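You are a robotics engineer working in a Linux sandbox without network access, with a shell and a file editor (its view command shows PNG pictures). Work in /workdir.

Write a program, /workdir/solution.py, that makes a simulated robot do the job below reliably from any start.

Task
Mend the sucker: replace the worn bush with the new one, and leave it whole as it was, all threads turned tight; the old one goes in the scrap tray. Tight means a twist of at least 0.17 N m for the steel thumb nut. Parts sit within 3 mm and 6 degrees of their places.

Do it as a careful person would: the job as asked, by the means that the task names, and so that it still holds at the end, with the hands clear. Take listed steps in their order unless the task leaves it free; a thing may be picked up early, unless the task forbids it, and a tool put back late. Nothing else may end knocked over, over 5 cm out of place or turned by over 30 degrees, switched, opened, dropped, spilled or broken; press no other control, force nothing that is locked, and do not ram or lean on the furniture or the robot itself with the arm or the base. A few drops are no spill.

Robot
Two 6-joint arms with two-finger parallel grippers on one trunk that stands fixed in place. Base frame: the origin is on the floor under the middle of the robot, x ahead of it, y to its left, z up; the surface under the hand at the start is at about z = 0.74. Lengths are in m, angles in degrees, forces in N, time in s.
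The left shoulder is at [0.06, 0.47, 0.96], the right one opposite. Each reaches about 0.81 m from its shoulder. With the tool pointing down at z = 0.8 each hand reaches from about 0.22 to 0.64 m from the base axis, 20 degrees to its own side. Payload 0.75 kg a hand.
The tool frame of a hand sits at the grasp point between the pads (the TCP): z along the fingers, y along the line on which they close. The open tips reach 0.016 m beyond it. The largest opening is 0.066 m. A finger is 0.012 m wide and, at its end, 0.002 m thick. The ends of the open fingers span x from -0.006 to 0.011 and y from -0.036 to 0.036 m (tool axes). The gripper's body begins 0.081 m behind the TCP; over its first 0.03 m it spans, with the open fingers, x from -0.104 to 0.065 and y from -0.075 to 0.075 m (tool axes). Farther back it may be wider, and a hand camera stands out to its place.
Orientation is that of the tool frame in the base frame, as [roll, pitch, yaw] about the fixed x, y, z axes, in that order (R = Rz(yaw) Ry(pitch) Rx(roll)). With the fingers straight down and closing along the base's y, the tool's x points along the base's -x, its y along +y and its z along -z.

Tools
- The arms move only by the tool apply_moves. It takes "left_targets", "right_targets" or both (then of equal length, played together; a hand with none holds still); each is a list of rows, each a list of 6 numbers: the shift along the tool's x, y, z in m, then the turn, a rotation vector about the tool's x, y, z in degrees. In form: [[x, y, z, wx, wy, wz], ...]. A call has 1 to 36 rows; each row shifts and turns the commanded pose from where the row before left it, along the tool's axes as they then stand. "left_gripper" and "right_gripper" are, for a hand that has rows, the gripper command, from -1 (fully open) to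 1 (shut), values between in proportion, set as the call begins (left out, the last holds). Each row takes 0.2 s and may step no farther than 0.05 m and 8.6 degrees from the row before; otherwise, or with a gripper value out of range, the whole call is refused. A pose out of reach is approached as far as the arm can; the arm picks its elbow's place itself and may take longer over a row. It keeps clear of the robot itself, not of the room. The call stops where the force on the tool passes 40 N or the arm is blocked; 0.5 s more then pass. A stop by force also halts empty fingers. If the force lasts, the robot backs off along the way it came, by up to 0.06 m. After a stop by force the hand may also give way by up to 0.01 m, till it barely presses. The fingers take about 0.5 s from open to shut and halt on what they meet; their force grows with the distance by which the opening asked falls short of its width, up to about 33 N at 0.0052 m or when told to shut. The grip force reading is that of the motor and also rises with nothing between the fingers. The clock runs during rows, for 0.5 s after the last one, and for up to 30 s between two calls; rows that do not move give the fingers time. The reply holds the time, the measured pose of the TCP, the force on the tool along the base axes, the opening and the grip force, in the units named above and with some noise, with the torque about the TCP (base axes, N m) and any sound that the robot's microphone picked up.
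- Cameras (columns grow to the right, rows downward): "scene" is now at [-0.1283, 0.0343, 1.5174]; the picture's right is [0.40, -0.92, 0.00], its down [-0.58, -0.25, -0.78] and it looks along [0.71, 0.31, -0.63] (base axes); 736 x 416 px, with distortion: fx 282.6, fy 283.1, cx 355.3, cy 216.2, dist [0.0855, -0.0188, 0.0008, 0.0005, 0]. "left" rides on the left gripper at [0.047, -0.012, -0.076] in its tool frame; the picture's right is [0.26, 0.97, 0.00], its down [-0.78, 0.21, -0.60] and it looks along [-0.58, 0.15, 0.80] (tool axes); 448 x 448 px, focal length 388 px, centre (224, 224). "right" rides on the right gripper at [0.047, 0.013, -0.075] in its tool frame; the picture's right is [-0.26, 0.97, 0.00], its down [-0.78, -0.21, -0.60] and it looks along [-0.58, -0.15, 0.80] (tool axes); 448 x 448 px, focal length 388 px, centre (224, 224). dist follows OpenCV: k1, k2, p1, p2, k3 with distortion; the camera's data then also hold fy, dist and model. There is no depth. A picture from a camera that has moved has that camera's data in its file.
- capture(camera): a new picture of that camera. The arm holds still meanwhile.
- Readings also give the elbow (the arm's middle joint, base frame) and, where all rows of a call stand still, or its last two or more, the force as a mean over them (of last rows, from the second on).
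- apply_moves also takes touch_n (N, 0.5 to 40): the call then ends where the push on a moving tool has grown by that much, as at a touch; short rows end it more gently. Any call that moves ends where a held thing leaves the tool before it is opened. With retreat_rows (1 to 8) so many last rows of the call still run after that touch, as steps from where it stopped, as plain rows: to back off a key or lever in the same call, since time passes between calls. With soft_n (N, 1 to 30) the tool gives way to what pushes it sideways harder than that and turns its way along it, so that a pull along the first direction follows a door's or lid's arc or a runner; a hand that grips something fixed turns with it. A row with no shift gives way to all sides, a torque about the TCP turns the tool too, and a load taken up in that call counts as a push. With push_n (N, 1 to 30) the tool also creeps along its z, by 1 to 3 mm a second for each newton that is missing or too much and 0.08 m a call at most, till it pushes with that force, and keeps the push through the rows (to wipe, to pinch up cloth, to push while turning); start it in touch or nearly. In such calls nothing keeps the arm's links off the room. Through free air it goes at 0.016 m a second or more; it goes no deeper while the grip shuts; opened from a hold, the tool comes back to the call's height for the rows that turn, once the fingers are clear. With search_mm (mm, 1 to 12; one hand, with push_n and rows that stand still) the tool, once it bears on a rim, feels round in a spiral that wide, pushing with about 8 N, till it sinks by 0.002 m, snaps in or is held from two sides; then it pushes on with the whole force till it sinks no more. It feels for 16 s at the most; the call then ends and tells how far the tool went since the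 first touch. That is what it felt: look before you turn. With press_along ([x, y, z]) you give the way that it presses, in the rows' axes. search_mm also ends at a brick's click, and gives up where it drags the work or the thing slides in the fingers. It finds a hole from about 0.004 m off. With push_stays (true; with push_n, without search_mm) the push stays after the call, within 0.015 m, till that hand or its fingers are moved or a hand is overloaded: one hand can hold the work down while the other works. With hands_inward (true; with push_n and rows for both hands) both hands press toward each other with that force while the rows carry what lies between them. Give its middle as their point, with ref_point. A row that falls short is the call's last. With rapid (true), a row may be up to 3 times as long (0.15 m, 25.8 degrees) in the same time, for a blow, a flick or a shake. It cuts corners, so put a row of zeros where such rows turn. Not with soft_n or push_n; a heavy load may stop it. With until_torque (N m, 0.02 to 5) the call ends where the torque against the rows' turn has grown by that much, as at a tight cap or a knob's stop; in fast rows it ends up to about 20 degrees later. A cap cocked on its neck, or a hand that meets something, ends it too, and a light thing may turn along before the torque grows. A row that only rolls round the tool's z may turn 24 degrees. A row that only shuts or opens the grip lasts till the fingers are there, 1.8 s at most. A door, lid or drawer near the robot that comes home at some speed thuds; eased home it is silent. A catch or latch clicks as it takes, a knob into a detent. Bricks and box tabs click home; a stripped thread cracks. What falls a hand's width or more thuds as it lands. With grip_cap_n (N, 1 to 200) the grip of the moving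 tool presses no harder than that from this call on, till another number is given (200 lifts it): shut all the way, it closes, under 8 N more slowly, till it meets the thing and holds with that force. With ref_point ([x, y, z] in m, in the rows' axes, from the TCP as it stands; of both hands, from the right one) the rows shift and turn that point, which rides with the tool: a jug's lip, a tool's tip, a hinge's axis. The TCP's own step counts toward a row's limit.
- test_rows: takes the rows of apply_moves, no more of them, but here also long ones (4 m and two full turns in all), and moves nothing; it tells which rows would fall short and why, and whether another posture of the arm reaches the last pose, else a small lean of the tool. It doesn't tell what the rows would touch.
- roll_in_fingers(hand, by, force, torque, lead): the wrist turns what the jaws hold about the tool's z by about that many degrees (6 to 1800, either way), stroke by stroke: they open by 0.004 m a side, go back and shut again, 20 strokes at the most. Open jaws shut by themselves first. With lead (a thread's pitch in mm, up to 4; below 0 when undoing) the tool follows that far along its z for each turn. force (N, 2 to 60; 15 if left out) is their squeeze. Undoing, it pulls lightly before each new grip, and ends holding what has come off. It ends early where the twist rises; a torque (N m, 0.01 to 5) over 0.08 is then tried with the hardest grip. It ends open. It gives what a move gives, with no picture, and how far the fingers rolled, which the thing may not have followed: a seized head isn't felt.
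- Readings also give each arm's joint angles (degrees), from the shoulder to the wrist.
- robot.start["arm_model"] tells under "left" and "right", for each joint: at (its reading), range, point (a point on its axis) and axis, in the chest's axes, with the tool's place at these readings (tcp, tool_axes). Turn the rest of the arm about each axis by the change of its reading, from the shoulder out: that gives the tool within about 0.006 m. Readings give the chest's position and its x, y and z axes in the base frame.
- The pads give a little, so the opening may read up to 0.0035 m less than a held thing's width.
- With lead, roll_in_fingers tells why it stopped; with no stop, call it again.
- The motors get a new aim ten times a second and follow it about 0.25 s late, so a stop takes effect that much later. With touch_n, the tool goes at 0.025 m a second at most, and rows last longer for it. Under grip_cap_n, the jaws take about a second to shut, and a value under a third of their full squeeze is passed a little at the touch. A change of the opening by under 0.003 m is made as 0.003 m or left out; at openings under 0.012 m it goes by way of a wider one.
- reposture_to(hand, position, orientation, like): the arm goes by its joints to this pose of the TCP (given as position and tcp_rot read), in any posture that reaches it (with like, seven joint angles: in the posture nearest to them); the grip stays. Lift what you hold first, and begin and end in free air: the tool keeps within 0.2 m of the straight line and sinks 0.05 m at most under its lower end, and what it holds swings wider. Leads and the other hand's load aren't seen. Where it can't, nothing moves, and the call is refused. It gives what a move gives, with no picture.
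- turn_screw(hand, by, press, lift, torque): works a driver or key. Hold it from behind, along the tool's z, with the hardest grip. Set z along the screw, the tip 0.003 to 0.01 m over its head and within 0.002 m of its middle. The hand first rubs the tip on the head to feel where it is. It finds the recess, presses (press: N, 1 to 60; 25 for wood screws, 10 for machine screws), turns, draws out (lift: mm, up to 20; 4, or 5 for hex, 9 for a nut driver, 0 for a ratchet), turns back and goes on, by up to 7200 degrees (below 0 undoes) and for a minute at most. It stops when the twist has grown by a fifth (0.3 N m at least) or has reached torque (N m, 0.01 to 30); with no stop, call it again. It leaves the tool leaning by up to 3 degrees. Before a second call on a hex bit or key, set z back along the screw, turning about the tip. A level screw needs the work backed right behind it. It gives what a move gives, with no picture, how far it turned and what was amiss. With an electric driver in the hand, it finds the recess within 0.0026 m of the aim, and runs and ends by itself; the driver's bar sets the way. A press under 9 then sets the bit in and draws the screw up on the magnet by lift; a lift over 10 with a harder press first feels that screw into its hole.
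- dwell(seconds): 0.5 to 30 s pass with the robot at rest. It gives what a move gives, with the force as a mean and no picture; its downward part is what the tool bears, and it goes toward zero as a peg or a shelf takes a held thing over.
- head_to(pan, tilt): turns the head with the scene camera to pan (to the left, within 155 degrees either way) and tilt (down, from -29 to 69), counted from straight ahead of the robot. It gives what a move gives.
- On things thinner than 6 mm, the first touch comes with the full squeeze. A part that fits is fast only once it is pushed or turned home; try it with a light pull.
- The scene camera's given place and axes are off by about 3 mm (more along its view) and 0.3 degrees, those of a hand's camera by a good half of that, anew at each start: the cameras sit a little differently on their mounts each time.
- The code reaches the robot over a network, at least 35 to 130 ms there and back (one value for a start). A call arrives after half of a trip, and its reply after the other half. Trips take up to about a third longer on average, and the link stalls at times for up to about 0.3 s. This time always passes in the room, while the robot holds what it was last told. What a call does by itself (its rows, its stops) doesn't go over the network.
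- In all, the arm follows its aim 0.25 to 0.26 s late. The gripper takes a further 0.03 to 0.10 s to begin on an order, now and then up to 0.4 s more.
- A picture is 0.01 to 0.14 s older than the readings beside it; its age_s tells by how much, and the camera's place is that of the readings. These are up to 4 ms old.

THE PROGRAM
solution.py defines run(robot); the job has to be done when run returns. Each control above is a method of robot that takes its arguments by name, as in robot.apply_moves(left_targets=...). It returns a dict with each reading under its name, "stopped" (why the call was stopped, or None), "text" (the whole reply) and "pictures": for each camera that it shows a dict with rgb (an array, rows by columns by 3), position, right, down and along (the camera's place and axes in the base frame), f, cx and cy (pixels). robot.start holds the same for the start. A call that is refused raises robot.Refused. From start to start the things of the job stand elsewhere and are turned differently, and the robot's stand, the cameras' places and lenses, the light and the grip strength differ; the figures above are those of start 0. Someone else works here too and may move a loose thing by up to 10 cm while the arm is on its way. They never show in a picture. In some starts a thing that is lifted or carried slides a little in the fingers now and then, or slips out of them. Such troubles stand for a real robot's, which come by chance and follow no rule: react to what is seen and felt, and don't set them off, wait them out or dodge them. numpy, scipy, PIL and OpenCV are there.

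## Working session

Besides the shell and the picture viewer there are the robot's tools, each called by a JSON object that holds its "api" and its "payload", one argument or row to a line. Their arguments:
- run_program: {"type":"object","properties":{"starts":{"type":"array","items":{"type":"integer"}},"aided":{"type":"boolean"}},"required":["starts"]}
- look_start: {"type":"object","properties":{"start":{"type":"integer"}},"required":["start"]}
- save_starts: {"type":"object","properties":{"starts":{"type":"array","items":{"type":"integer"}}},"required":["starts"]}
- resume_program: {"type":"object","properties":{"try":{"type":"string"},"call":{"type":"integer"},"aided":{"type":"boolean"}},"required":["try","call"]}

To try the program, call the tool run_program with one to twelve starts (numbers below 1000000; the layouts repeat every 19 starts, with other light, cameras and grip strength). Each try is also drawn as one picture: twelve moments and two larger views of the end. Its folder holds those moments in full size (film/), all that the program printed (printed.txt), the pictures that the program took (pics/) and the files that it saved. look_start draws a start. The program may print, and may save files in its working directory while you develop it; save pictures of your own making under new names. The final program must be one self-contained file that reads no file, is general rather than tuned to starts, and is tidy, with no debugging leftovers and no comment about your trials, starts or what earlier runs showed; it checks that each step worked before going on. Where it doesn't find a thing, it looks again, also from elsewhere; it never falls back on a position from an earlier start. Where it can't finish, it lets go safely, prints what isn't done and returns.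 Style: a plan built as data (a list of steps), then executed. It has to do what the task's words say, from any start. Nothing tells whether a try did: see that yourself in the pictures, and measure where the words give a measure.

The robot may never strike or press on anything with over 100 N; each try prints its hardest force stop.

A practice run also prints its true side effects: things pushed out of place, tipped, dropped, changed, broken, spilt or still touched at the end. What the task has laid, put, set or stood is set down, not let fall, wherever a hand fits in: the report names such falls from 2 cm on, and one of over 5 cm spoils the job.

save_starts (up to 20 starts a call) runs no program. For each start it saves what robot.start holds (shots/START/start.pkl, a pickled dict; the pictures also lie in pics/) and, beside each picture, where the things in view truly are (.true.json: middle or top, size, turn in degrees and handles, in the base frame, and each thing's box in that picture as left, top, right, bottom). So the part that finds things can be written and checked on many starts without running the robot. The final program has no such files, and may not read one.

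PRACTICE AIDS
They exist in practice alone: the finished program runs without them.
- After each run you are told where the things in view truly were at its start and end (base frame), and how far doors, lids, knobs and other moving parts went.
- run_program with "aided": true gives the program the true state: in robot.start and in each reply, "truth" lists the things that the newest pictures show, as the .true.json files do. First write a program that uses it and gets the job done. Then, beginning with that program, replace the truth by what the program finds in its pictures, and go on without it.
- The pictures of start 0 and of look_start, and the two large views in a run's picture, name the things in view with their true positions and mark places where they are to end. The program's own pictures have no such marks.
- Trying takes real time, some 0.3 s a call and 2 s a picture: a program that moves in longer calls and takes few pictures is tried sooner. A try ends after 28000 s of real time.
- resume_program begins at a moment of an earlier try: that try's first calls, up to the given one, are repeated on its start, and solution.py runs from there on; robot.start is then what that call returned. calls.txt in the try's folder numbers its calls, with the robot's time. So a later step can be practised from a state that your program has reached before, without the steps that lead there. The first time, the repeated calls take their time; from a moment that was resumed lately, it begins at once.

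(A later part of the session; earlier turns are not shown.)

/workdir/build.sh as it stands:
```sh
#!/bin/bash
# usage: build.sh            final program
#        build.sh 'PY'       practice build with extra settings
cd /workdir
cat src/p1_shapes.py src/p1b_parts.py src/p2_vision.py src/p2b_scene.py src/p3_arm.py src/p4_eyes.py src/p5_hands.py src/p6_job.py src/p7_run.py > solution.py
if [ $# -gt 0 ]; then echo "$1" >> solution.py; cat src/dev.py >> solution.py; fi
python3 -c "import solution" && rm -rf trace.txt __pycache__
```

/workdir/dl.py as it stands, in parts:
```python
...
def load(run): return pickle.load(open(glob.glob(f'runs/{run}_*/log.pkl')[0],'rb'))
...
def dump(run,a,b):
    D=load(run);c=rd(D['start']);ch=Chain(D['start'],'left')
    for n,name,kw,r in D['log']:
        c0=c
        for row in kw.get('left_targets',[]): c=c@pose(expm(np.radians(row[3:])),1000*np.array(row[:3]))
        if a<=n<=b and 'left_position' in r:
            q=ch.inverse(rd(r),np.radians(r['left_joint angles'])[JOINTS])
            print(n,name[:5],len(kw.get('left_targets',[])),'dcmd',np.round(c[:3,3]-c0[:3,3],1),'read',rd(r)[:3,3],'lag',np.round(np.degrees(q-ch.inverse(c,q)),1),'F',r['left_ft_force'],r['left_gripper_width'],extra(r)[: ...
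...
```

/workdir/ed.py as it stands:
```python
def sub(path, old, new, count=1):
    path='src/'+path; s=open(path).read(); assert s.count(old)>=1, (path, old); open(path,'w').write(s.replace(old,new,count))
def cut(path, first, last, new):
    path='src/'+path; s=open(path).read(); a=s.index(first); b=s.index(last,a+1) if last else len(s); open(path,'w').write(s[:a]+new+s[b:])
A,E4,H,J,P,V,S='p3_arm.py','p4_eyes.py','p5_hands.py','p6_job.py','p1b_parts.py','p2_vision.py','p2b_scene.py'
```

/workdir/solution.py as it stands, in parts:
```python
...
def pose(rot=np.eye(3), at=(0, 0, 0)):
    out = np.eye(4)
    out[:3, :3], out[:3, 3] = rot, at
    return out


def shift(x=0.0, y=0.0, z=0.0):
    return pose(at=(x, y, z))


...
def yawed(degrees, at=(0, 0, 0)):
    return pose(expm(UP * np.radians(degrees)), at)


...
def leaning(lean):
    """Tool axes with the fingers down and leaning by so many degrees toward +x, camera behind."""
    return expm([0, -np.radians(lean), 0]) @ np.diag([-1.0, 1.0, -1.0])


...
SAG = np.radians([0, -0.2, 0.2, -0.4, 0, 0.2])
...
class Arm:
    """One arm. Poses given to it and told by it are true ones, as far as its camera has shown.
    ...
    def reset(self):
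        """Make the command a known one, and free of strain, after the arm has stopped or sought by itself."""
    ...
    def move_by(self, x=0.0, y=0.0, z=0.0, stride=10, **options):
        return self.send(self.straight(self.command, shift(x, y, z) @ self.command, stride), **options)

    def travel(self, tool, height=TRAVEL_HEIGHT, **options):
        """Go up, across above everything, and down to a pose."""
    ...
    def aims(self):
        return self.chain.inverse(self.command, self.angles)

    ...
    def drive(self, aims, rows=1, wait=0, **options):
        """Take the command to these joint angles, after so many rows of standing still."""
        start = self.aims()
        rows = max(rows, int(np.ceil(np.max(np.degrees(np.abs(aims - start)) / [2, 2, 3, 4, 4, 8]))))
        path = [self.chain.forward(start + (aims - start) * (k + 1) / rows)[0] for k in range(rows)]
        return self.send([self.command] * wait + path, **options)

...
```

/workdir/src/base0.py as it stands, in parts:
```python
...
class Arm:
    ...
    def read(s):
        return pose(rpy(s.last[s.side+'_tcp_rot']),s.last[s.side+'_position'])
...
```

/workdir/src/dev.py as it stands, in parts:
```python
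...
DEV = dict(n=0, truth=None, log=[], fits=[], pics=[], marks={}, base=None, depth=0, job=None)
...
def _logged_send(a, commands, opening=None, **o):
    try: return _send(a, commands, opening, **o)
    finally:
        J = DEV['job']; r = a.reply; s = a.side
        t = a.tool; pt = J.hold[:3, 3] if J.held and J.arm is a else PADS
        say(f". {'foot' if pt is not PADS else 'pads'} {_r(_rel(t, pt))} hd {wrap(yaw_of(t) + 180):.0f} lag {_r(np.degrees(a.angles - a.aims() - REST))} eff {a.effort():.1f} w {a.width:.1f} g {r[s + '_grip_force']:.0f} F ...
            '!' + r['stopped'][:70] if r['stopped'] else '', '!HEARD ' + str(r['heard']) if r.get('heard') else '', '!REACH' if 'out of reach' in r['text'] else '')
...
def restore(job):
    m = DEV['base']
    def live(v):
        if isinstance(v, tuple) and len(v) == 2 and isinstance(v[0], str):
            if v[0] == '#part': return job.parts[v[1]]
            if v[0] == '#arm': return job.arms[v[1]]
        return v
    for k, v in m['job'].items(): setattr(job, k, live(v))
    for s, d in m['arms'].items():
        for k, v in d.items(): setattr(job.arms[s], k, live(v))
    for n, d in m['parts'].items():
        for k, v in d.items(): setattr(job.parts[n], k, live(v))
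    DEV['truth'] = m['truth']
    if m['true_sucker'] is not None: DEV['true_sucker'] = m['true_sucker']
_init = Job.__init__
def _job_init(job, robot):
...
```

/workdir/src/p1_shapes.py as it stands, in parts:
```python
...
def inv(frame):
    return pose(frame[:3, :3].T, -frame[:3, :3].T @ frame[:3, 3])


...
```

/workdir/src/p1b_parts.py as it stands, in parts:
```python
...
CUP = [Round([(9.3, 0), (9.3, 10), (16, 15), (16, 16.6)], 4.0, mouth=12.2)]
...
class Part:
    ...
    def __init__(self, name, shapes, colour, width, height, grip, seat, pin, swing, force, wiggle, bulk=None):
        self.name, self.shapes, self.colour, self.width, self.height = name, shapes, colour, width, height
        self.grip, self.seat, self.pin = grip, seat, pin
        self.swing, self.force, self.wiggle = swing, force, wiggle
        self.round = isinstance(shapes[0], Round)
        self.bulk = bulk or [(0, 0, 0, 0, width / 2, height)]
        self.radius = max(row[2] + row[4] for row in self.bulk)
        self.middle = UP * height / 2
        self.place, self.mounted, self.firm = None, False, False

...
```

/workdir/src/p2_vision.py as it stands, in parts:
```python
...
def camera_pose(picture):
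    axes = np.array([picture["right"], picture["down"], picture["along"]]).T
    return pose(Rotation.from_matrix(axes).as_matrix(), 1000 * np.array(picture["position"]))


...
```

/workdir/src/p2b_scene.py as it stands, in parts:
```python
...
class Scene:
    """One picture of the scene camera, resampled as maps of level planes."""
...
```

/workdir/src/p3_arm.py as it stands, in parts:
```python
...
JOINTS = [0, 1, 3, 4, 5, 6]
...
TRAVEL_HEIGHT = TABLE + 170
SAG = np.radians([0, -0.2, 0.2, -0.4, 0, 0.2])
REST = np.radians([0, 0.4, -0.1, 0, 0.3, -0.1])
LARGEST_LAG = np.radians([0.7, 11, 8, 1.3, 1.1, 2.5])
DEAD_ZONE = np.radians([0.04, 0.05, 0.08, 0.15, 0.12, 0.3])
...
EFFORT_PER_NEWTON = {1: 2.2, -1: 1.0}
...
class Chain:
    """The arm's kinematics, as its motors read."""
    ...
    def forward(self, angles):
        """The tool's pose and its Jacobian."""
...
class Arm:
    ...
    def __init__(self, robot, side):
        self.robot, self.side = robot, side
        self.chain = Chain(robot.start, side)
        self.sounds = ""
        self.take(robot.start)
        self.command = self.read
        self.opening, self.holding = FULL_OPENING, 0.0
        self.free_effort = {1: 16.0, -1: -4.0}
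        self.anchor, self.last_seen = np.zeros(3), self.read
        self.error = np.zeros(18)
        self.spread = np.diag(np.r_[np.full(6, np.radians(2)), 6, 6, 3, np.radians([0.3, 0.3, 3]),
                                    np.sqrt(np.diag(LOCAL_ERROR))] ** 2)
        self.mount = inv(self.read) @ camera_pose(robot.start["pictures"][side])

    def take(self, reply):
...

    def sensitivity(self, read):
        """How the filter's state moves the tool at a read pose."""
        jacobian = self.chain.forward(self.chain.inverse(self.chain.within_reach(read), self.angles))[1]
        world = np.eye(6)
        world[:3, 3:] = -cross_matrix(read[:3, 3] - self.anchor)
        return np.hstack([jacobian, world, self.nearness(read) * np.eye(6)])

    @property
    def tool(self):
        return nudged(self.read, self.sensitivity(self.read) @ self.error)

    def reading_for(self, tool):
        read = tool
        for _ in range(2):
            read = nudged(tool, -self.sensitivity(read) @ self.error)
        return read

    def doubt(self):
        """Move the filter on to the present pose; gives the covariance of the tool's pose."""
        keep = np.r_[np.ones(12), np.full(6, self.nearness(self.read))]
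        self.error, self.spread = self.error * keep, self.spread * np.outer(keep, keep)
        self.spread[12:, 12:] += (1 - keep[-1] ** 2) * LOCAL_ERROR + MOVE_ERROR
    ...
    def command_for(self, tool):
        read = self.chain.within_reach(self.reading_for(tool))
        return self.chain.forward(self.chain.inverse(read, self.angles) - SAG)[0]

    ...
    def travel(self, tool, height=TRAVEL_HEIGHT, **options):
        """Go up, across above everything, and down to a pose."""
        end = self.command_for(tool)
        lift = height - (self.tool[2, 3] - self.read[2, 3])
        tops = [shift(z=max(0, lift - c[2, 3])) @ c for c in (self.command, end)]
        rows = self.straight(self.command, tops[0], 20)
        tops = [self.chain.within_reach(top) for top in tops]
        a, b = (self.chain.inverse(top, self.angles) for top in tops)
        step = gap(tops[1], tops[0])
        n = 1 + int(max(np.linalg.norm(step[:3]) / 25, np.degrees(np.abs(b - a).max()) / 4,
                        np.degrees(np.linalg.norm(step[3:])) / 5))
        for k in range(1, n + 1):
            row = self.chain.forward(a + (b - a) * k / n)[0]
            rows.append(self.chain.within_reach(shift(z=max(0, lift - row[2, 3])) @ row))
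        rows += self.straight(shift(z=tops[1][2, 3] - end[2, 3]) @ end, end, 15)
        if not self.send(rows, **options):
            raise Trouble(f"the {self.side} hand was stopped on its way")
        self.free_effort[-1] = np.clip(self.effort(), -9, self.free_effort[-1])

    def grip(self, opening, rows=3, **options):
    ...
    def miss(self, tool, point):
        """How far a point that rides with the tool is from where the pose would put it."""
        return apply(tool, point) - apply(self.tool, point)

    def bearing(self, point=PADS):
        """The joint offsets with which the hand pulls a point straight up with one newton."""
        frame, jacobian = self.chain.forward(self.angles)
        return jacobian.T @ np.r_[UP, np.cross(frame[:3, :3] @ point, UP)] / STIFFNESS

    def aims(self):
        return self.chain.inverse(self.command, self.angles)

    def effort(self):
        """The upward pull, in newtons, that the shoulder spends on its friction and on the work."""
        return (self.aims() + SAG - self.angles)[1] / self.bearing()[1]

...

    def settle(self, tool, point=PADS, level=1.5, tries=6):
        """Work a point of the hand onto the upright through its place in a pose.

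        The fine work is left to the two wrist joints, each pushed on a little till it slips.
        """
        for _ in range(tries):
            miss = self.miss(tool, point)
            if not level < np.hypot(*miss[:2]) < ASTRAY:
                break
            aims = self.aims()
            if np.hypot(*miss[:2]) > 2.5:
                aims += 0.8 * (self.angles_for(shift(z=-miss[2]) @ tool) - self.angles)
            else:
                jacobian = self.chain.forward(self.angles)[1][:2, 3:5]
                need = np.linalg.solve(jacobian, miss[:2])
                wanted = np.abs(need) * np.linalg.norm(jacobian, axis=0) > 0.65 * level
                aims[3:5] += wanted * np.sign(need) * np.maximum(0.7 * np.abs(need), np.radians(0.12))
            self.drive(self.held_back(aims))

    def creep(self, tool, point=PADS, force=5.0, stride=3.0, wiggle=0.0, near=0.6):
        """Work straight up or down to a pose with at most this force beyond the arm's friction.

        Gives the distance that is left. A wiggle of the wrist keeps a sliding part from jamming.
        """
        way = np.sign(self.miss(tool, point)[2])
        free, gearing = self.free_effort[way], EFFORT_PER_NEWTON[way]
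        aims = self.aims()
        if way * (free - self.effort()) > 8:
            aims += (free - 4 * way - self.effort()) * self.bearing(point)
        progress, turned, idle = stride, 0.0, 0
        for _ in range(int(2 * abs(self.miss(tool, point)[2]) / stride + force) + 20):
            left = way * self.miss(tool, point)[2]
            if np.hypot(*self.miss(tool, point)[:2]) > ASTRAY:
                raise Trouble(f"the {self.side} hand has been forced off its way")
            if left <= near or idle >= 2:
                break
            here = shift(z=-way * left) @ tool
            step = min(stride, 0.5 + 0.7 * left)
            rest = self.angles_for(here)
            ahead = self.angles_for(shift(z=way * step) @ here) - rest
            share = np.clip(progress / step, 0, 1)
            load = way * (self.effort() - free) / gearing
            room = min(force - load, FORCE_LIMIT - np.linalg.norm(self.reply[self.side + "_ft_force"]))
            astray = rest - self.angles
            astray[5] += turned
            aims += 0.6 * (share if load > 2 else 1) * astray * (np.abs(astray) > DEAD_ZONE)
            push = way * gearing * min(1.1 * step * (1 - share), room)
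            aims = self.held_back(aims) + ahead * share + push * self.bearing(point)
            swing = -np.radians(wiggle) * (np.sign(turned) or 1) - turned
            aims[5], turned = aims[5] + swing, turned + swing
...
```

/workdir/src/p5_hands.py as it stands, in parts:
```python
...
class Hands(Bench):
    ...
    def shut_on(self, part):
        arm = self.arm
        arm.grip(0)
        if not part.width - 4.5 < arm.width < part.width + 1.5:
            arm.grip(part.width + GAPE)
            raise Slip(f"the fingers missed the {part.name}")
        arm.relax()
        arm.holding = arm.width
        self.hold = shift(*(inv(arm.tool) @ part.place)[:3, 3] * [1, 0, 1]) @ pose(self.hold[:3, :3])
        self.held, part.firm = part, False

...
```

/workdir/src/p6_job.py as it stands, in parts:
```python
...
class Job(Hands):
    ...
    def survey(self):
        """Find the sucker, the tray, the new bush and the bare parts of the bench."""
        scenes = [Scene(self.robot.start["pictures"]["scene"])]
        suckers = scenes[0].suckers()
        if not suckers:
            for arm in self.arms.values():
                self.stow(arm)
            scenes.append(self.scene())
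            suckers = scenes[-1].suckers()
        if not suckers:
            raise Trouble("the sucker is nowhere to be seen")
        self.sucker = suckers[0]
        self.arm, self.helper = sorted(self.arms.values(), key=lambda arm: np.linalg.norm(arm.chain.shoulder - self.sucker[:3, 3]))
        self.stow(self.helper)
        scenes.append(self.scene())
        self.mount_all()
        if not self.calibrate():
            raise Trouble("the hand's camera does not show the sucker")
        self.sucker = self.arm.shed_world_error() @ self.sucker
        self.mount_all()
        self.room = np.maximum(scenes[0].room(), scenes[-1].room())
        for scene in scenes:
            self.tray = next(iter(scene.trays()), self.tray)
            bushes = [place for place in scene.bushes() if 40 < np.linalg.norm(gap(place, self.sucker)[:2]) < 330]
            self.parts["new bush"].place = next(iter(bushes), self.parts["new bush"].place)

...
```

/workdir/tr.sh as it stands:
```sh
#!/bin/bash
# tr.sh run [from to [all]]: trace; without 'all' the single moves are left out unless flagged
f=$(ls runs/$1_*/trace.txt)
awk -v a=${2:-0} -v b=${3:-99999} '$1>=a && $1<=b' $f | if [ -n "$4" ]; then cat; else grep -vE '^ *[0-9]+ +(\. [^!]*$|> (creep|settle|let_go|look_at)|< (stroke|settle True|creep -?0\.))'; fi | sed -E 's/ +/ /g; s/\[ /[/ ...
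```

```bash
cd /workdir && ./tr.sh 026 1085 1150 | cut -c1-140; ./tr.sh 026 1143 1147 all | head -8
```

```text
1088 < creep 1.94
1091 < settle None
1097 < tighten 0.42
1099 < sight 0.69/273 corr [0.1 0.2 0.1] [-0. 0.1 -0. ]
1099 < locate first nut True 0.77/85 foot [-44.9 0.1 67.9] mid [-44.9 0.1] tilt 0.3 | true [-45. -1.] foot 68 tilt 0
1099 == 13 @call 1099 clock 1269.2
1099 ##### put_on ring
1099 > carry_to_pin ring
1099 < stance (0.00,-25.70,0)
1099 > reach_for ring 
1099 < stance (0.00,-13.31,0)
1101 < sight 0.66/35 LOOSE corr [0. 0. 0.] [0. 0. 0.]
1101 < locate ring True 0.96/105 foot [-110.8 57.2 0.1] mid [-110.8 57.2] tilt 0.1 | true [-110. 57.] foot 0 tilt 0
1103 < sight 0.00/0 LOOSE corr [0. 0. 0.] [0. 0. 0.]
1103 < locate ring True 0.94/105 foot [-110.8 57.1 -0.1] mid [-110.8 57. ] tilt 0.1 | true [-110. 57.] foot 0 tilt 0
1104 < creep -3.24
1111 < settle None
1115 < see_held ring 0.92/62 moved [3.4 0.1 0. ] [-0.1 -0.2 -0. ] foot [-109.5 53.4 13.3] tilt 0.8 | true [-110. 53.] foot 13 tilt 1
1115 < sight 0.50/30 LOOSE corr [0. 0. 0.] [0. 0. 0.]
1115 < stance (0.00,-25.70,0)
1116 > thread_on ring 6
1117 < see_held ring 0.80/62 moved [0. 0.1 -0.1] [0.4 0.4 -0. ] foot [0.1 -1.8 123. ] tilt 1.0 | true [1. -2.] foot 124 tilt 1
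1117 < sight 0.66/258 corr [0.3 -0. -1.1] [-0.3 0.2 0.2]
1117 < locate piston True 0.79/122 foot [0.1 -0.2 16. ] mid [0.2 0.1] tilt 0.4 | true [0. 0.] foot 16 tilt 0
1118 < creep -1.70
1119 < see_held ring 0.91/62 moved [0.1 -0. -0.1] [-0.1 -0.3 0. ] foot [-2.7 -2.7 111.4] tilt 1.2 | true [-2. -4.] foot 111 tilt 1
1119 < sight 0.67/281 corr [-0.1 0. 0.2] [0.1 -0. -0.1]
1119 < locate piston True 0.80/77 foot [-0. -0.1 16.2] mid [0.1 0.3] tilt 0.5 | true [0. 0.] foot 16 tilt 0
1124 < creep 5.23
1125 < see_held ring 0.90/62 moved [0.1 0. -0.1] [0.1 -0.2 -0. ] foot [0.3 -1.2 108.5] tilt 0.2 | true [1. -2.] foot 109 tilt 0
1125 < sight 0.65/249 corr [-0.2 -0.2 0.2] [0. 0. -0.]
1125 < locate piston True 0.69/99 foot [-0.1 -0.1 16.3] mid [0.3 0.4] tilt 0.8 | true [1. 1.] foot 16 tilt 1
1125 > press 6 search_mm=5
1126 ! apply_moves HEARD None stopped in row 6 (left hand): it sank and bears again, or is held from two sides; the commanded pose is now th
1127 < press None
1128 < see_held ring 0.85/47 moved [-0. -0. 0.1] [0.1 -0.2 0. ] foot [-1.1 -0.8 85.5] tilt 0.5 | true [-1. -1.] foot 86 tilt 1
1128 < sight 0.57/257 corr [0.1 -0.2 0.2] [0. 0.1 -0. ]
1128 < locate piston True 0.74/70 foot [0.1 0. 16. ] mid [-0.2 -0.3] tilt 0.5 | true [0. 0.] foot 16 tilt 1
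1128 > push_home ring
1133 < see_held ring 0.86/47 moved [0.4 0. 0.5] [0. -0.1 -0. ] foot [-0.1 -0.3 85.4] tilt 0.3 | true [1. -1.] foot 85 tilt 0
1133 < sight 0.68/251 corr [-0.2 0.2 -0. ] [-0.1 0.1 0.1]
1137 < sight 0.68/321 corr [0.4 0.3 0.1] [-0. 0.1 -0.1]
1137 < locate ring True 0.84/95 foot [-0.1 -0.4 85.6] mid [-0.1 -0.3] tilt 0.5 | true [1. -1.] foot 85 tilt 0
1137 == 14 @call 1137 clock 1315.8
1137 ##### snap_on cup
1137 > carry_to_pin cup
1137 < stance (0.00,-25.70,0)
1137 > reach_for cup 
1137 < stance (0.00,-20.13,0)
1139 < sight 0.61/170 corr [0.2 -0.2 0.2] [0.1 -0.1 -0.1]
1139 < locate cup True 0.82/136 foot [-144.4 -12.9 -0.7] mid [-144.4 -12.9] tilt 0.2 | true [-144. -13.] foot 0 tilt 0
1141 < sight 0.62/119 corr [-0.1 0.4 -0.1] [-0. -0. -0.]
1141 < locate cup True 0.74/134 foot [-144.6 -13. -0.6] mid [-144.6 -13. ] tilt 0.1 | true [-144. -13.] foot 0 tilt 0
1142 < creep -2.66
1145 < settle None
1147 < carry_to_pin RAISED Slip the fingers missed the cup
1147 STEP RAISED the fingers missed the cup
1147 Traceback (most recent call last):
1143 . pads [-147.6 -13.9 7.6] hd -20 lag [-0.1 -0.2 0.3 0.1 0.2 -0.1] eff 5.6 w 46.4 g 0 F [-4. 2. 4.] Tz 0.04 tw 0.01 
1144 . pads [-145.3 -13.1 7.2] hd -20 lag [-0.1 -0.2 0.6 0.2 0.3 -0. ] eff 5.2 w 46.4 g 0 F [-5. 3. 4.] Tz 0.03 tw 0.02 
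1145 . pads [-143.9 -12.5 6.3] hd -20 lag [-0.2 -0.2 0.8 0.3 -0.1 -0.1] eff 5.7 w 46.4 g 0 F [-8. 4. 5.] Tz 0.11 tw 0.06 
1145 < settle None
1146 . pads [-142.8 -11.2 6.6] hd -20 lag [-0.1 -0.1 0.6 -0.2 -0.1 0.5] eff 6.1 w 18.1 g 33 F [-8. 4. 4.] Tz 0.06 tw 0.05 
1147 . pads [-142.3 -12.3 6.6] hd -21 lag [-0. -0.1 0.5 0.2 -0. -0.4] eff 6.7 w 47.0 g 0 F [-5. 1. 3.] Tz -0.05 tw -0.06 
1147 < carry_to_pin RAISED Slip the fingers missed the cup
1147 STEP RAISED the fingers missed the cup
```

```bash
cd /workdir && cat > t17.py <<'E'
from dl import *
import re,glob
def data(runs,side='left'):
    out=[]
    for run in runs:
        D=load(run); ch=Chain(D['start'],side)
        lags={}
        for l in open(glob.glob(f'runs/{run}_*/trace.txt')[0]):
            m=re.match(r'\s*(\d+)\s+\. .*lag \[([^\]]*)\]',l)
            if m: lags[int(m[1])]=np.array(m[2].split(),float)
        prev=None
        for n,name,kw,r in D['log']:
            q=np.radians(r[side+'_joint angles'])[JOINTS]
            if n in lags and side+'_targets' in kw and not r['stopped'] and prev is not None:
                F,Jm=ch.forward(q); rows=np.array(kw[side+'_targets'])
                if len(rows)>=3:
                    s=rows[-3:].sum(0)
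                    dq=np.linalg.solve(Jm,np.r_[F[:3,:3]@s[:3]*1000,F[:3,:3]@np.radians(s[3:])])
                    out.append((run,n,np.degrees(q),np.degrees(dq),lags[n]+np.degrees(REST),np.hypot(*(F[:2,3]-ch.shoulder[:2])),F[2,3],r[side+'_ft_force'][2]))
            prev=q
    return out
if __name__=='__main__':
    O=data(sys.argv[2:])
    j=int(sys.argv[1])
    for sgn in (1,-1):
        print('joint',j,'moving',sgn)
        for o in sorted([o for o in O if sgn*o[3][j]>1.5],key=lambda o:o[5]): print(f"{o[0]}:{o[1]} r{o[5]:.0f} q{o[2][j]:.0f} dq{o[3][j]:.1f} lag {o[4][j]:.1f} Fz{o[7]:.0f}",end=' | ')
        print()
E
python3 t17.py 1 017 018 019 020 026; python3 t17.py 2 017 018 019 020 026
```

```text
Traceback (most recent call last):
  File "/workdir/t17.py", line 23, in <module>
    O=data(sys.argv[2:])
  File "/workdir/t17.py", line 13, in data
    q=np.radians(r[side+'_joint angles'])[JOINTS]
                 ~^^^^^^^^^^^^^^^^^^^^^^
KeyError: 'left_joint angles'
Traceback (most recent call last):
  File "/workdir/t17.py", line 23, in <module>
    O=data(sys.argv[2:])
  File "/workdir/t17.py", line 13, in data
    q=np.radians(r[side+'_joint angles'])[JOINTS]
                 ~^^^^^^^^^^^^^^^^^^^^^^
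KeyError: 'left_joint angles'
```

```bash
cd /workdir && sed -i "s/^            q=np.radians(r\[side/            if side+'_joint angles' not in r: continue\n            q=np.radians(r[side/" t17.py; python3 t17.py 1 017 018 019 020 026; python3 t17.py 2 017 018 019 020 026
```

```text
joint 1 moving 1
020:418 r344 q21 dq3.8 lag -0.6 Fz5 | 026:1140 r362 q25 dq2.9 lag 0.3 Fz4 | 026:1138 r363 q21 dq6.4 lag 0.0 Fz5 | 017:26 r364 q24 dq6.4 lag 0.2 Fz4 | 026:549 r369 q26 dq3.1 lag -0.2 Fz4 | 018:299 r372 q24 dq6.2 lag 0.1 Fz5 | 017:3 r409 q11 dq4.4 lag 0.3 Fz-4 | 017:61 r423 q32 dq5.7 lag 0.1 Fz4 | 026:1102 r425 q33 dq2.4 lag 0.6 Fz4 | 026:1100 r425 q31 dq5.1 lag 0.6 Fz4 | 018:183 r428 q32 dq5.5 lag -0.1 Fz4 | 026:642 r428 q33 dq2.6 lag 0.1 Fz4 | 026:640 r434 q31 dq5.0 lag 0.3 Fz5 | 017:6 r453 q23 dq2.0 lag 0.5 Fz0 | 018:99 r458 q30 dq1.9 lag 0.0 Fz5 | 017:99 r458 q30 dq2.0 lag 0.1 Fz5 | 017:97 r462 q28 dq3.5 lag 0.2 Fz4 | 026:655 r462 q30 dq3.4 lag -0.2 Fz3 | 020:486 r464 q39 dq2.7 lag -0.2 Fz5 | 018:326 r465 q38 dq5.2 lag 0.1 Fz4 | 019:326 r465 q38 dq5.2 lag -0.4 Fz3 | 020:484 r468 q36 dq4.6 lag -0.3 Fz5 | 019:414 r477 q27 dq7.8 lag -0.3 Fz-1 | 017:73 r478 q28 dq4.1 lag 0.6 Fz-2 | 026:1116 r497 q34 dq4.2 lag 0.1 Fz4 | 019:341 r503 q39 dq2.3 lag -0.4 Fz4 | 019:314 r504 q38 dq1.7 lag -0.2 Fz4 | 018:314 r504 q38 dq1.7 lag 0.3 Fz4 | 020:498 r505 q34 dq2.6 lag -0.2 Fz4 | 017:75 r505 q33 dq4.5 lag -0.1 Fz4 | 018:312 r505 q36 dq3.0 lag 0.2 Fz5 | 017:44 r505 q35 dq1.7 lag 0.2 Fz4 | 017:42 r505 q34 dq3.9 lag 0.3 Fz2 | 017:10 r506 q33 dq2.6 lag 0.6 Fz5 | 019:339 r506 q34 dq2.1 lag -0.1 Fz4 | 017:38 r506 q34 dq2.4 lag 0.5 Fz5 | 020:438 r507 q34 dq3.7 lag 0.0 Fz5 | 026:559 r544 q46 dq2.9 lag -0.4 Fz5 | 018:198 r545 q46 dq1.8 lag 0.4 Fz5 | 018:196 r546 q44 dq2.5 lag 0.5 Fz4 | 019:367 r564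 q55 dq4.2 lag -0.3 Fz3 | 
joint 1 moving -1
019:379 r298 q-10 dq-6.7 lag 0.5 Fz4 | 020:436 r342 q19 dq-2.9 lag 0.9 Fz-10 | 017:36 r361 q22 dq-3.3 lag 1.4 Fz-9 | 026:557 r368 q24 dq-2.8 lag 1.2 Fz-8 | 018:310 r370 q23 dq-3.2 lag 1.5 Fz-8 | 026:1114 r420 q32 dq-2.4 lag 1.9 Fz-8 | 017:71 r422 q30 dq-2.8 lag 1.6 Fz-8 | 018:194 r425 q31 dq-2.8 lag 1.6 Fz-8 | 026:653 r428 q33 dq-2.4 lag 1.7 Fz-8 | 017:40 r429 q20 dq-4.6 lag 1.6 Fz-1 | 026:1098 r452 q29 dq-2.0 lag 2.1 Fz-7 | 020:496 r462 q38 dq-2.2 lag 1.6 Fz-9 | 019:337 r463 q36 dq-2.6 lag 1.2 Fz-7 | 017:95 r480 q29 dq-3.3 lag 1.9 Fz-1 | 019:378 r559 q55 dq-1.9 lag 1.6 Fz-8 | 
joint 2 moving 1
019:379 r298 q113 dq7.5 lag -0.2 Fz4 | 017:40 r429 q94 dq7.3 lag -0.9 Fz-1 | 017:97 r462 q89 dq2.6 lag -1.1 Fz4 | 026:655 r462 q89 dq2.0 lag 0.1 Fz3 | 017:95 r480 q79 dq5.6 lag -1.0 Fz-1 | 018:312 r505 q76 dq2.3 lag -0.9 Fz5 | 017:44 r505 q75 dq1.6 lag -0.8 Fz4 | 019:339 r506 q74 dq2.6 lag -0.6 Fz4 | 017:38 r506 q74 dq2.9 lag -1.3 Fz5 | 026:559 r544 q58 dq3.4 lag 0.0 Fz5 | 018:196 r546 q60 dq3.3 lag -1.1 Fz4 | 
joint 2 moving -1
017:3 r409 q92 dq-1.9 lag 0.0 Fz-4 | 019:414 r477 q80 dq-7.0 lag 0.4 Fz-1 | 017:73 r478 q80 dq-6.4 lag -0.4 Fz-2 | 026:1136 r492 q77 dq-1.6 lag 0.7 Fz-8 | 020:545 r501 q76 dq-1.8 lag 0.5 Fz-8 | 020:482 r502 q76 dq-2.0 lag 0.6 Fz-7 | 017:94 r503 q74 dq-2.0 lag -0.1 Fz-8 | 017:75 r505 q72 dq-5.3 lag 0.0 Fz4 | 017:42 r505 q73 dq-1.8 lag -0.6 Fz2 | 020:438 r507 q72 dq-2.0 lag -0.8 Fz5 | 026:638 r540 q61 dq-1.8 lag 0.9 Fz-7 | 
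```

```bash
cd /workdir
./build.sh && cat >> solution.py <<'E'
import pickle
def run(robot):
    out=[]
    for side,sg,radii in (('left',1,(300,400,490,560,595)),('right',-1,(450,))):
        a=Arm(robot,side); a.reset()
        for r in radii:
            t=yawed(-20*sg,a.chain.shoulder*[1,1,0]+[0,0,900 if r<560 else 890])@shift(r)@pose(leaning(0))
            a.travel(t,height=890); q=a.aims()
            for d in ([3,0,0,3,0,6],[0,0,0,0,0,0],[0,-3,0,0,0,0],[0,0,0,0,0,0],[0,0,4,0,4,0],[0,0,0,0,0,0],[0,0,-.01,0,-.01,0],[0,0,1.5,0,1.5,0],[0,0,3,0,3,0]):
                before=a.angles
                a.drive(q+np.radians(d),4)
                out.append((side,r,d,np.degrees(a.angles),np.degrees(a.angles-before),np.degrees(a.angles-a.aims()),a.reply[side+'_ft_force']))
        a.move_by(z=100)
    pickle.dump(out,open('fr.pkl','wb'))
E
```

```text
(no output)
```

{"api": "run_program", "payload": {
  "starts": [0,3,9],
  "aided": true
}}

```text
start 0: the program ran to its end; ended at 97 s after 64 calls; force stops 0; side effects: none; picture: runs/027_start0/film.png
truly, at the start (base frame, m): sucker piston middle [0.509, 0.255, 0.802], turned -45.0 degrees; new bush middle [0.333, 0.271, 0.755], turned 20.0 degrees; blue cover plate middle [0.509, 0.255, 0.804], turned -45.0 degrees; white spacer ring middle [0.509, 0.255, 0.832], turned -45.0 degrees; steel thumb nut middle [0.477, 0.286, 0.814], turned -45.0 degrees; steel thumb nut middle [0.541, 0.223, 0.814], turned -45.0 degrees; red sucker cup middle [0.509, 0.255, 0.847], turned -45.0 degrees; worn bush middle [0.509, 0.255, 0.793], turned -45.0 degrees; scrap tray top [0.516, -0.134, 0.744], turned -56.0 degrees; scrap tray middle [0.516, -0.134, 0.752], turned -56.0 degrees
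truly, at the end (base frame, m): sucker piston middle [0.509, 0.255, 0.802], turned -45.0 degrees; new bush middle [0.333, 0.271, 0.755], turned 20.0 degrees; blue cover plate middle [0.509, 0.255, 0.804], turned -45.0 degrees; white spacer ring middle [0.509, 0.255, 0.832], turned -45.0 degrees; steel thumb nut middle [0.477, 0.286, 0.814], turned -45.0 degrees; steel thumb nut middle [0.541, 0.223, 0.814], turned -45.0 degrees; red sucker cup middle [0.509, 0.255, 0.847], turned -45.0 degrees; worn bush middle [0.509, 0.255, 0.793], turned -45.0 degrees; scrap tray top [0.516, -0.134, 0.744], turned -56.0 degrees; scrap tray middle [0.516, -0.134, 0.752], turned -56.0 degrees; leaflet middle [0.749, 0.534, 0.873], turned -44.0 degrees

start 3: the program ran to its end; ended at 99 s after 64 calls; force stops 0; side effects: none; picture: runs/027_start3/film.png
truly, at the start (base frame, m): sucker piston middle [0.54, 0.12, 0.802], turned -90.0 degrees; new bush middle [0.574, 0.238, 0.755], turned -24.0 degrees; blue cover plate middle [0.54, 0.12, 0.804], turned -90.0 degrees; white spacer ring middle [0.54, 0.12, 0.832], turned -90.0 degrees; steel thumb nut middle [0.54, 0.165, 0.814], turned -90.0 degrees; steel thumb nut middle [0.54, 0.075, 0.814], turned -90.0 degrees; red sucker cup middle [0.54, 0.12, 0.847], turned -90.0 degrees; worn bush middle [0.54, 0.12, 0.793], turned -90.0 degrees; scrap tray top [0.27, -0.16, 0.744], turned -101.0 degrees; scrap tray middle [0.27, -0.16, 0.752], turned -101.0 degrees
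truly, at the end (base frame, m): sucker piston middle [0.54, 0.12, 0.802], turned -90.0 degrees; new bush middle [0.574, 0.238, 0.755], turned -24.0 degrees; blue cover plate middle [0.54, 0.12, 0.804], turned -90.0 degrees; white spacer ring middle [0.54, 0.12, 0.832], turned -90.0 degrees; steel thumb nut middle [0.54, 0.165, 0.814], turned -90.0 degrees; steel thumb nut middle [0.54, 0.075, 0.814], turned -90.0 degrees; red sucker cup middle [0.54, 0.12, 0.847], turned -90.0 degrees; worn bush middle [0.54, 0.12, 0.793], turned -90.0 degrees; scrap tray top [0.27, -0.16, 0.744], turned -101.0 degrees; scrap tray middle [0.27, -0.16, 0.752], turned -101.0 degrees; leaflet middle [0.863, 0.177, 0.873], turned -80.0 degrees

start 9: the program ran to its end; ended at 99 s after 64 calls; force stops 0; side effects: none; picture: runs/027_start9/film.png
truly, at the start (base frame, m): sucker piston middle [0.58, 0.255, 0.802], turned -45.0 degrees; new bush middle [0.372, 0.324, 0.755], turned 66.0 degrees; blue cover plate middle [0.58, 0.255, 0.804], turned -45.0 degrees; white spacer ring middle [0.58, 0.255, 0.832], turned -45.0 degrees; steel thumb nut middle [0.548, 0.286, 0.814], turned -45.0 degrees; steel thumb nut middle [0.612, 0.223, 0.814], turned -45.0 degrees; red sucker cup middle [0.58, 0.255, 0.847], turned -45.0 degrees; worn bush middle [0.58, 0.255, 0.793], turned -45.0 degrees; scrap tray top [0.587, -0.134, 0.744], turned -56.0 degrees; scrap tray middle [0.587, -0.134, 0.752], turned -56.0 degrees
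truly, at the end (base frame, m): sucker piston middle [0.58, 0.254, 0.803], turned -53.0 degrees; new bush middle [0.372, 0.324, 0.755], turned 66.0 degrees; blue cover plate middle [0.58, 0.255, 0.804], turned -45.0 degrees; white spacer ring middle [0.581, 0.254, 0.832], turned -53.0 degrees; steel thumb nut middle [0.548, 0.286, 0.814], turned -45.0 degrees; steel thumb nut middle [0.612, 0.223, 0.814], turned -45.0 degrees; red sucker cup middle [0.58, 0.254, 0.847], turned -57.0 degrees; worn bush middle [0.58, 0.255, 0.793], turned -45.0 degrees; scrap tray top [0.587, -0.134, 0.744], turned -56.0 degrees; leaflet middle [0.809, 0.366, 0.873], turned -47.0 degrees; scrap tray middle [0.587, -0.134, 0.752], turned -56.0 degrees
```

```bash
cd /workdir; ls runs | tail -3; cat > t18.py <<'E'
from dl import *
for f in sorted(glob.glob('runs/*/fr.pkl')):
    O=pickle.load(open(f,'rb'));print(f)
    for k in range(0,len(O),9):
        o=O[k:k+9];s=f'{o[0][0][0]}{o[0][1]} '
        for j,(p,m) in enumerate(((0,1),(3,2),(4,5),(0,1),(4,5),(0,1))):
            lp,lm=o[p][5][j],o[m][5][j]; s+=f'| c{(lp+lm)/2:5.2f} h{(lm-lp)/2:4.2f} '
        print(s,'Fz',o[2][6][2],o[3][6][2],'slow',o[7][4][[2,4]],o[8][5][[2,4]])
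E
python3 t18.py
```

```text
027_start0
027_start3
027_start9
runs/027_start0/fr.pkl
l300 | c-0.02 h0.07 | c 0.62 h0.67 | c 0.35 h0.69 | c 0.05 h0.38 | c-0.15 h-0.00 | c-0.18 h0.08  Fz -5.0 2.7 slow [0.58 1.41] [ 0.07 -0.38]
l400 | c-0.13 h0.05 | c 0.90 h0.80 | c 0.31 h0.35 | c-0.07 h0.35 | c 0.02 h0.35 | c-0.05 h-0.04  Fz -7.7 1.5 slow [0.69 1.03] [ 0.26 -0.77]
l490 | c 0.01 h0.14 | c 1.23 h1.05 | c 0.55 h0.49 | c-0.04 h0.27 | c 0.05 h0.17 | c 0.06 h0.10  Fz -7.7 3.4 slow [0.86 0.87] [ 0.04 -0.28]
l560 | c-0.02 h0.17 | c 1.44 h0.98 | c 0.66 h0.86 | c-0.02 h0.13 | c-0.15 h0.04 | c 0.05 h0.34  Fz -6.5 -2.5 slow [0.07 1.4 ] [ 0.17 -0.41]
l595 | c 0.05 h0.06 | c 1.60 h1.49 | c 0.19 h0.40 | c-0.06 h0.26 | c-0.17 h-0.06 | c-0.19 h0.26  Fz -7.4 1.7 slow [1.39 1.52] [-0.03  0.11]
r450 | c 0.17 h0.06 | c 1.25 h0.83 | c 0.51 h0.59 | c-0.19 h0.23 | c 0.08 h0.19 | c 0.14 h0.13  Fz -3.4 2.0 slow [0.58 0.77] [ 0.09 -0.35]
runs/027_start3/fr.pkl
l300 | c 0.03 h0.26 | c 0.67 h0.65 | c 0.29 h0.39 | c-0.02 h0.10 | c 0.11 h0.30 | c 0.01 h0.31  Fz -5.4 2.4 slow [0.77 1.13] [ 0.04 -0.46]
l400 | c-0.09 h0.09 | c 0.76 h0.74 | c 0.42 h0.49 | c 0.02 h0.26 | c-0.15 h0.20 | c-0.02 h0.21  Fz -5.0 0.8 slow [0.54 1.25] [-0.14 -0.29]
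l490 | c 0.10 h0.10 | c 1.13 h0.72 | c 0.39 h0.60 | c-0.19 h0.21 | c-0.09 h0.20 | c 0.20 h0.27  Fz -1.9 -0.1 slow [0.57 1.1 ] [ 0.08 -0.49]
l560 | c 0.05 h0.07 | c 1.39 h1.04 | c 0.32 h0.47 | c-0.11 h0.32 | c-0.01 h0.13 | c 0.04 h0.32  Fz -3.0 -1.6 slow [1.26 0.89] [ 0.12 -0.24]
l595 | c-0.08 h0.08 | c 1.61 h0.79 | c-0.23 h0.03 | c 0.12 h0.17 | c 0.08 h0.34 | c-0.11 h0.08  Fz -2.2 -2.4 slow [1.52 1.39] [-0.17  0.28]
r450 | c-0.06 h0.08 | c 1.14 h0.82 | c 0.40 h0.40 | c-0.04 h0.40 | c-0.08 h0.16 | c-0.16 h0.19  Fz -4.8 1.6 slow [0.68 1.17] [ 0.09 -0.29]
runs/027_start9/fr.pkl
l300 | c-0.01 h0.16 | c 0.71 h0.58 | c 0.37 h0.53 | c 0.04 h0.28 | c 0.05 h0.11 | c-0.06 h0.32  Fz -3.1 3.2 slow [0.63 1.13] [ 0.05 -0.33]
l400 | c-0.01 h0.17 | c 0.79 h0.75 | c 0.26 h0.24 | c-0.02 h0.19 | c-0.07 h0.31 | c-0.11 h0.21  Fz -5.8 0.3 slow [1.04 1.2 ] [-0.09 -0.11]
l490 | c 0.01 h0.11 | c 1.25 h0.85 | c 0.22 h0.32 | c 0.01 h0.22 | c 0.25 h0.48 | c-0.10 h0.13  Fz -4.4 3.1 slow [1.04 0.65] [ 0.3  -0.46]
l560 | c 0.01 h0.05 | c 1.25 h0.90 | c 0.51 h0.37 | c-0.07 h0.17 | c-0.16 h0.28 | c-0.01 h0.22  Fz -2.2 0.7 slow [0.5  1.38] [ 0.02 -0.31]
l595 | c 0.13 h0.08 | c 1.26 h0.24 | c 0.28 h0.05 | c-0.18 h0.18 | c-0.68 h0.91 | c 0.09 h0.27  Fz 0.8 -0.5 slow [1.39 0.84] [-0.18 -0.85]
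r450 | c 0.07 h0.14 | c 1.10 h0.92 | c 0.24 h0.48 | c-0.09 h0.13 | c 0.15 h0.19 | c-0.01 h0.25  Fz -4.5 4.0 slow [0.74 1.18] [-0.17 -0.14]
```

```bash
cd /workdir
python3 - <<'E'
from ed import *
import re
sub(A,'''SAG = np.radians([0, -0.2, 0.2, -0.4, 0, 0.2])
REST = np.radians([0, 0.4, -0.1, 0, 0.3, -0.1])
''','''SINKING_LAG = np.radians([0, 0.2, 0.1, 0, 0, 0])
FRICTION = 8.5
''')
sub(A,'''        self.free_effort = {1: 16.0, -1: -4.0}
''','')
sub(A,'''        self.free_effort[-1] = np.clip(self.effort(), -9, self.free_effort[-1])
''','')
sub(A,'self.angles) - SAG)','self.angles) - SINKING_LAG)')
sub(A,'(self.aims() + SAG - self.angles)[1]','(self.aims() + self.sag - self.angles)[1]')
s=open('src/'+A).read().replace('REST','self.sag'); open('src/'+A,'w').write(s)
sub(A,'''    def aims(self):''','''    @property
    def sag(self):
        """How far the joints hang behind their aims when their friction bears nothing."""
        reach = np.linalg.norm(self.read[:2, 3] - self.chain.shoulder[:2])
        return np.radians([0, 0.0024 * reach, 0.4, 0, 0, 0])

    def aims(self):''')
sub(A,'''        free, gearing = self.free_effort[way], EFFORT_PER_NEWTON[way]
        aims = self.aims()
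        if way * (free - self.effort()) > 8:
            aims += (free - 4 * way - self.effort()) * self.bearing(point)
''','''        gearing = EFFORT_PER_NEWTON[way]
        aims = self.aims() + way * max(0, FRICTION - 3.5 - way * self.effort()) * self.bearing(point)
''')
sub(A,'load = way * (self.effort() - free) / gearing','load = (way * self.effort() - FRICTION - 1.5) / gearing')
sub(A,'level=1.5, tries=6','level=1.8, tries=5')
sub(A,'if np.hypot(*miss[:2]) > 2.5:','if np.hypot(*miss[:2]) > 5:')
sub(A,'''        self.mount = inv(self.read) @ camera_pose(robot.start["pictures"][side])
''','''        self.mount = inv(self.read) @ camera_pose(robot.start["pictures"][side])
''')
sub(J,'''        scenes = [Scene(self.robot.start["pictures"]["scene"])]
''','''        for arm in self.arms.values():
            arm.reset()
        scenes = [Scene(self.robot.start["pictures"]["scene"])]
''')
sub(P,'''        self.round = isinstance''','''        self.waist = 2 * shapes[0].r[0] if shapes is CUP else width
        self.round = isinstance''')
sub(H,'part.width - 4.5 < arm.width','part.waist - 4.5 < arm.width')
sub('dev.py',"a.aims() - REST","a.aims() - a.sag")
sub('dev.py',"    DEV['truth'] = m['truth']\n","    DEV['truth'] = m['truth']\n    for a in job.arms.values(): a.reset(); DEV['n'] -= 0\n")
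E
./build.sh 'RESUME=("026",12)'
```

```text
(no output)
```

{"api": "resume_program", "payload": {
  "try": "026_start0",
  "call": 639,
  "aided": true
}}

```text
start 0: the program ran to its end; ended at 844 s after 15 calls; force stops 0; side effects: none; picture: runs/028_start0/film.png
truly, at the start (base frame, m): sucker piston middle [0.509, 0.255, 0.802], turned -45.0 degrees; new bush middle [0.333, 0.271, 0.755], turned 20.0 degrees; blue cover plate middle [0.509, 0.255, 0.804], turned -45.0 degrees; white spacer ring middle [0.509, 0.255, 0.832], turned -45.0 degrees; steel thumb nut middle [0.477, 0.286, 0.814], turned -45.0 degrees; steel thumb nut middle [0.541, 0.223, 0.814], turned -45.0 degrees; red sucker cup middle [0.509, 0.255, 0.847], turned -45.0 degrees; worn bush middle [0.509, 0.255, 0.793], turned -45.0 degrees; scrap tray top [0.516, -0.134, 0.744], turned -56.0 degrees; scrap tray middle [0.516, -0.134, 0.752], turned -56.0 degrees
truly, at the end (base frame, m): blue cover plate middle [0.509, 0.255, 0.804], turned -44.0 degrees; white spacer ring middle [0.471, 0.373, 0.746], turned -32.0 degrees; steel thumb nut middle [0.401, 0.229, 0.752], turned 153.0 degrees; red sucker cup middle [0.398, 0.347, 0.748], turned -39.0 degrees; worn bush middle [0.52, -0.126, 0.759], turned -105.0 degrees; scrap tray top [0.516, -0.134, 0.744], turned -56.0 degrees; scrap tray middle [0.516, -0.134, 0.752], turned -56.0 degrees
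12 screw_on ('first nut',) @641; [654: the part has left the fingers] t self.send(rows, **options):
           ~~~~~~~~~^^^^^^^^^^^^^^^^^
  File "solution.py", line 1571, in _logged_send
    try: return _send(a, commands, opening, **o)
                ~~~~~^^^^^^^^^^^^^^^^^^^^^^^^^^^
  File "solution.py", line 737, in send
    raise Slip("the part has left the fingers")
<run_path>.Slip: the part has left the fingers


calls 654 pictures 3 real 12 clock 843.9
```

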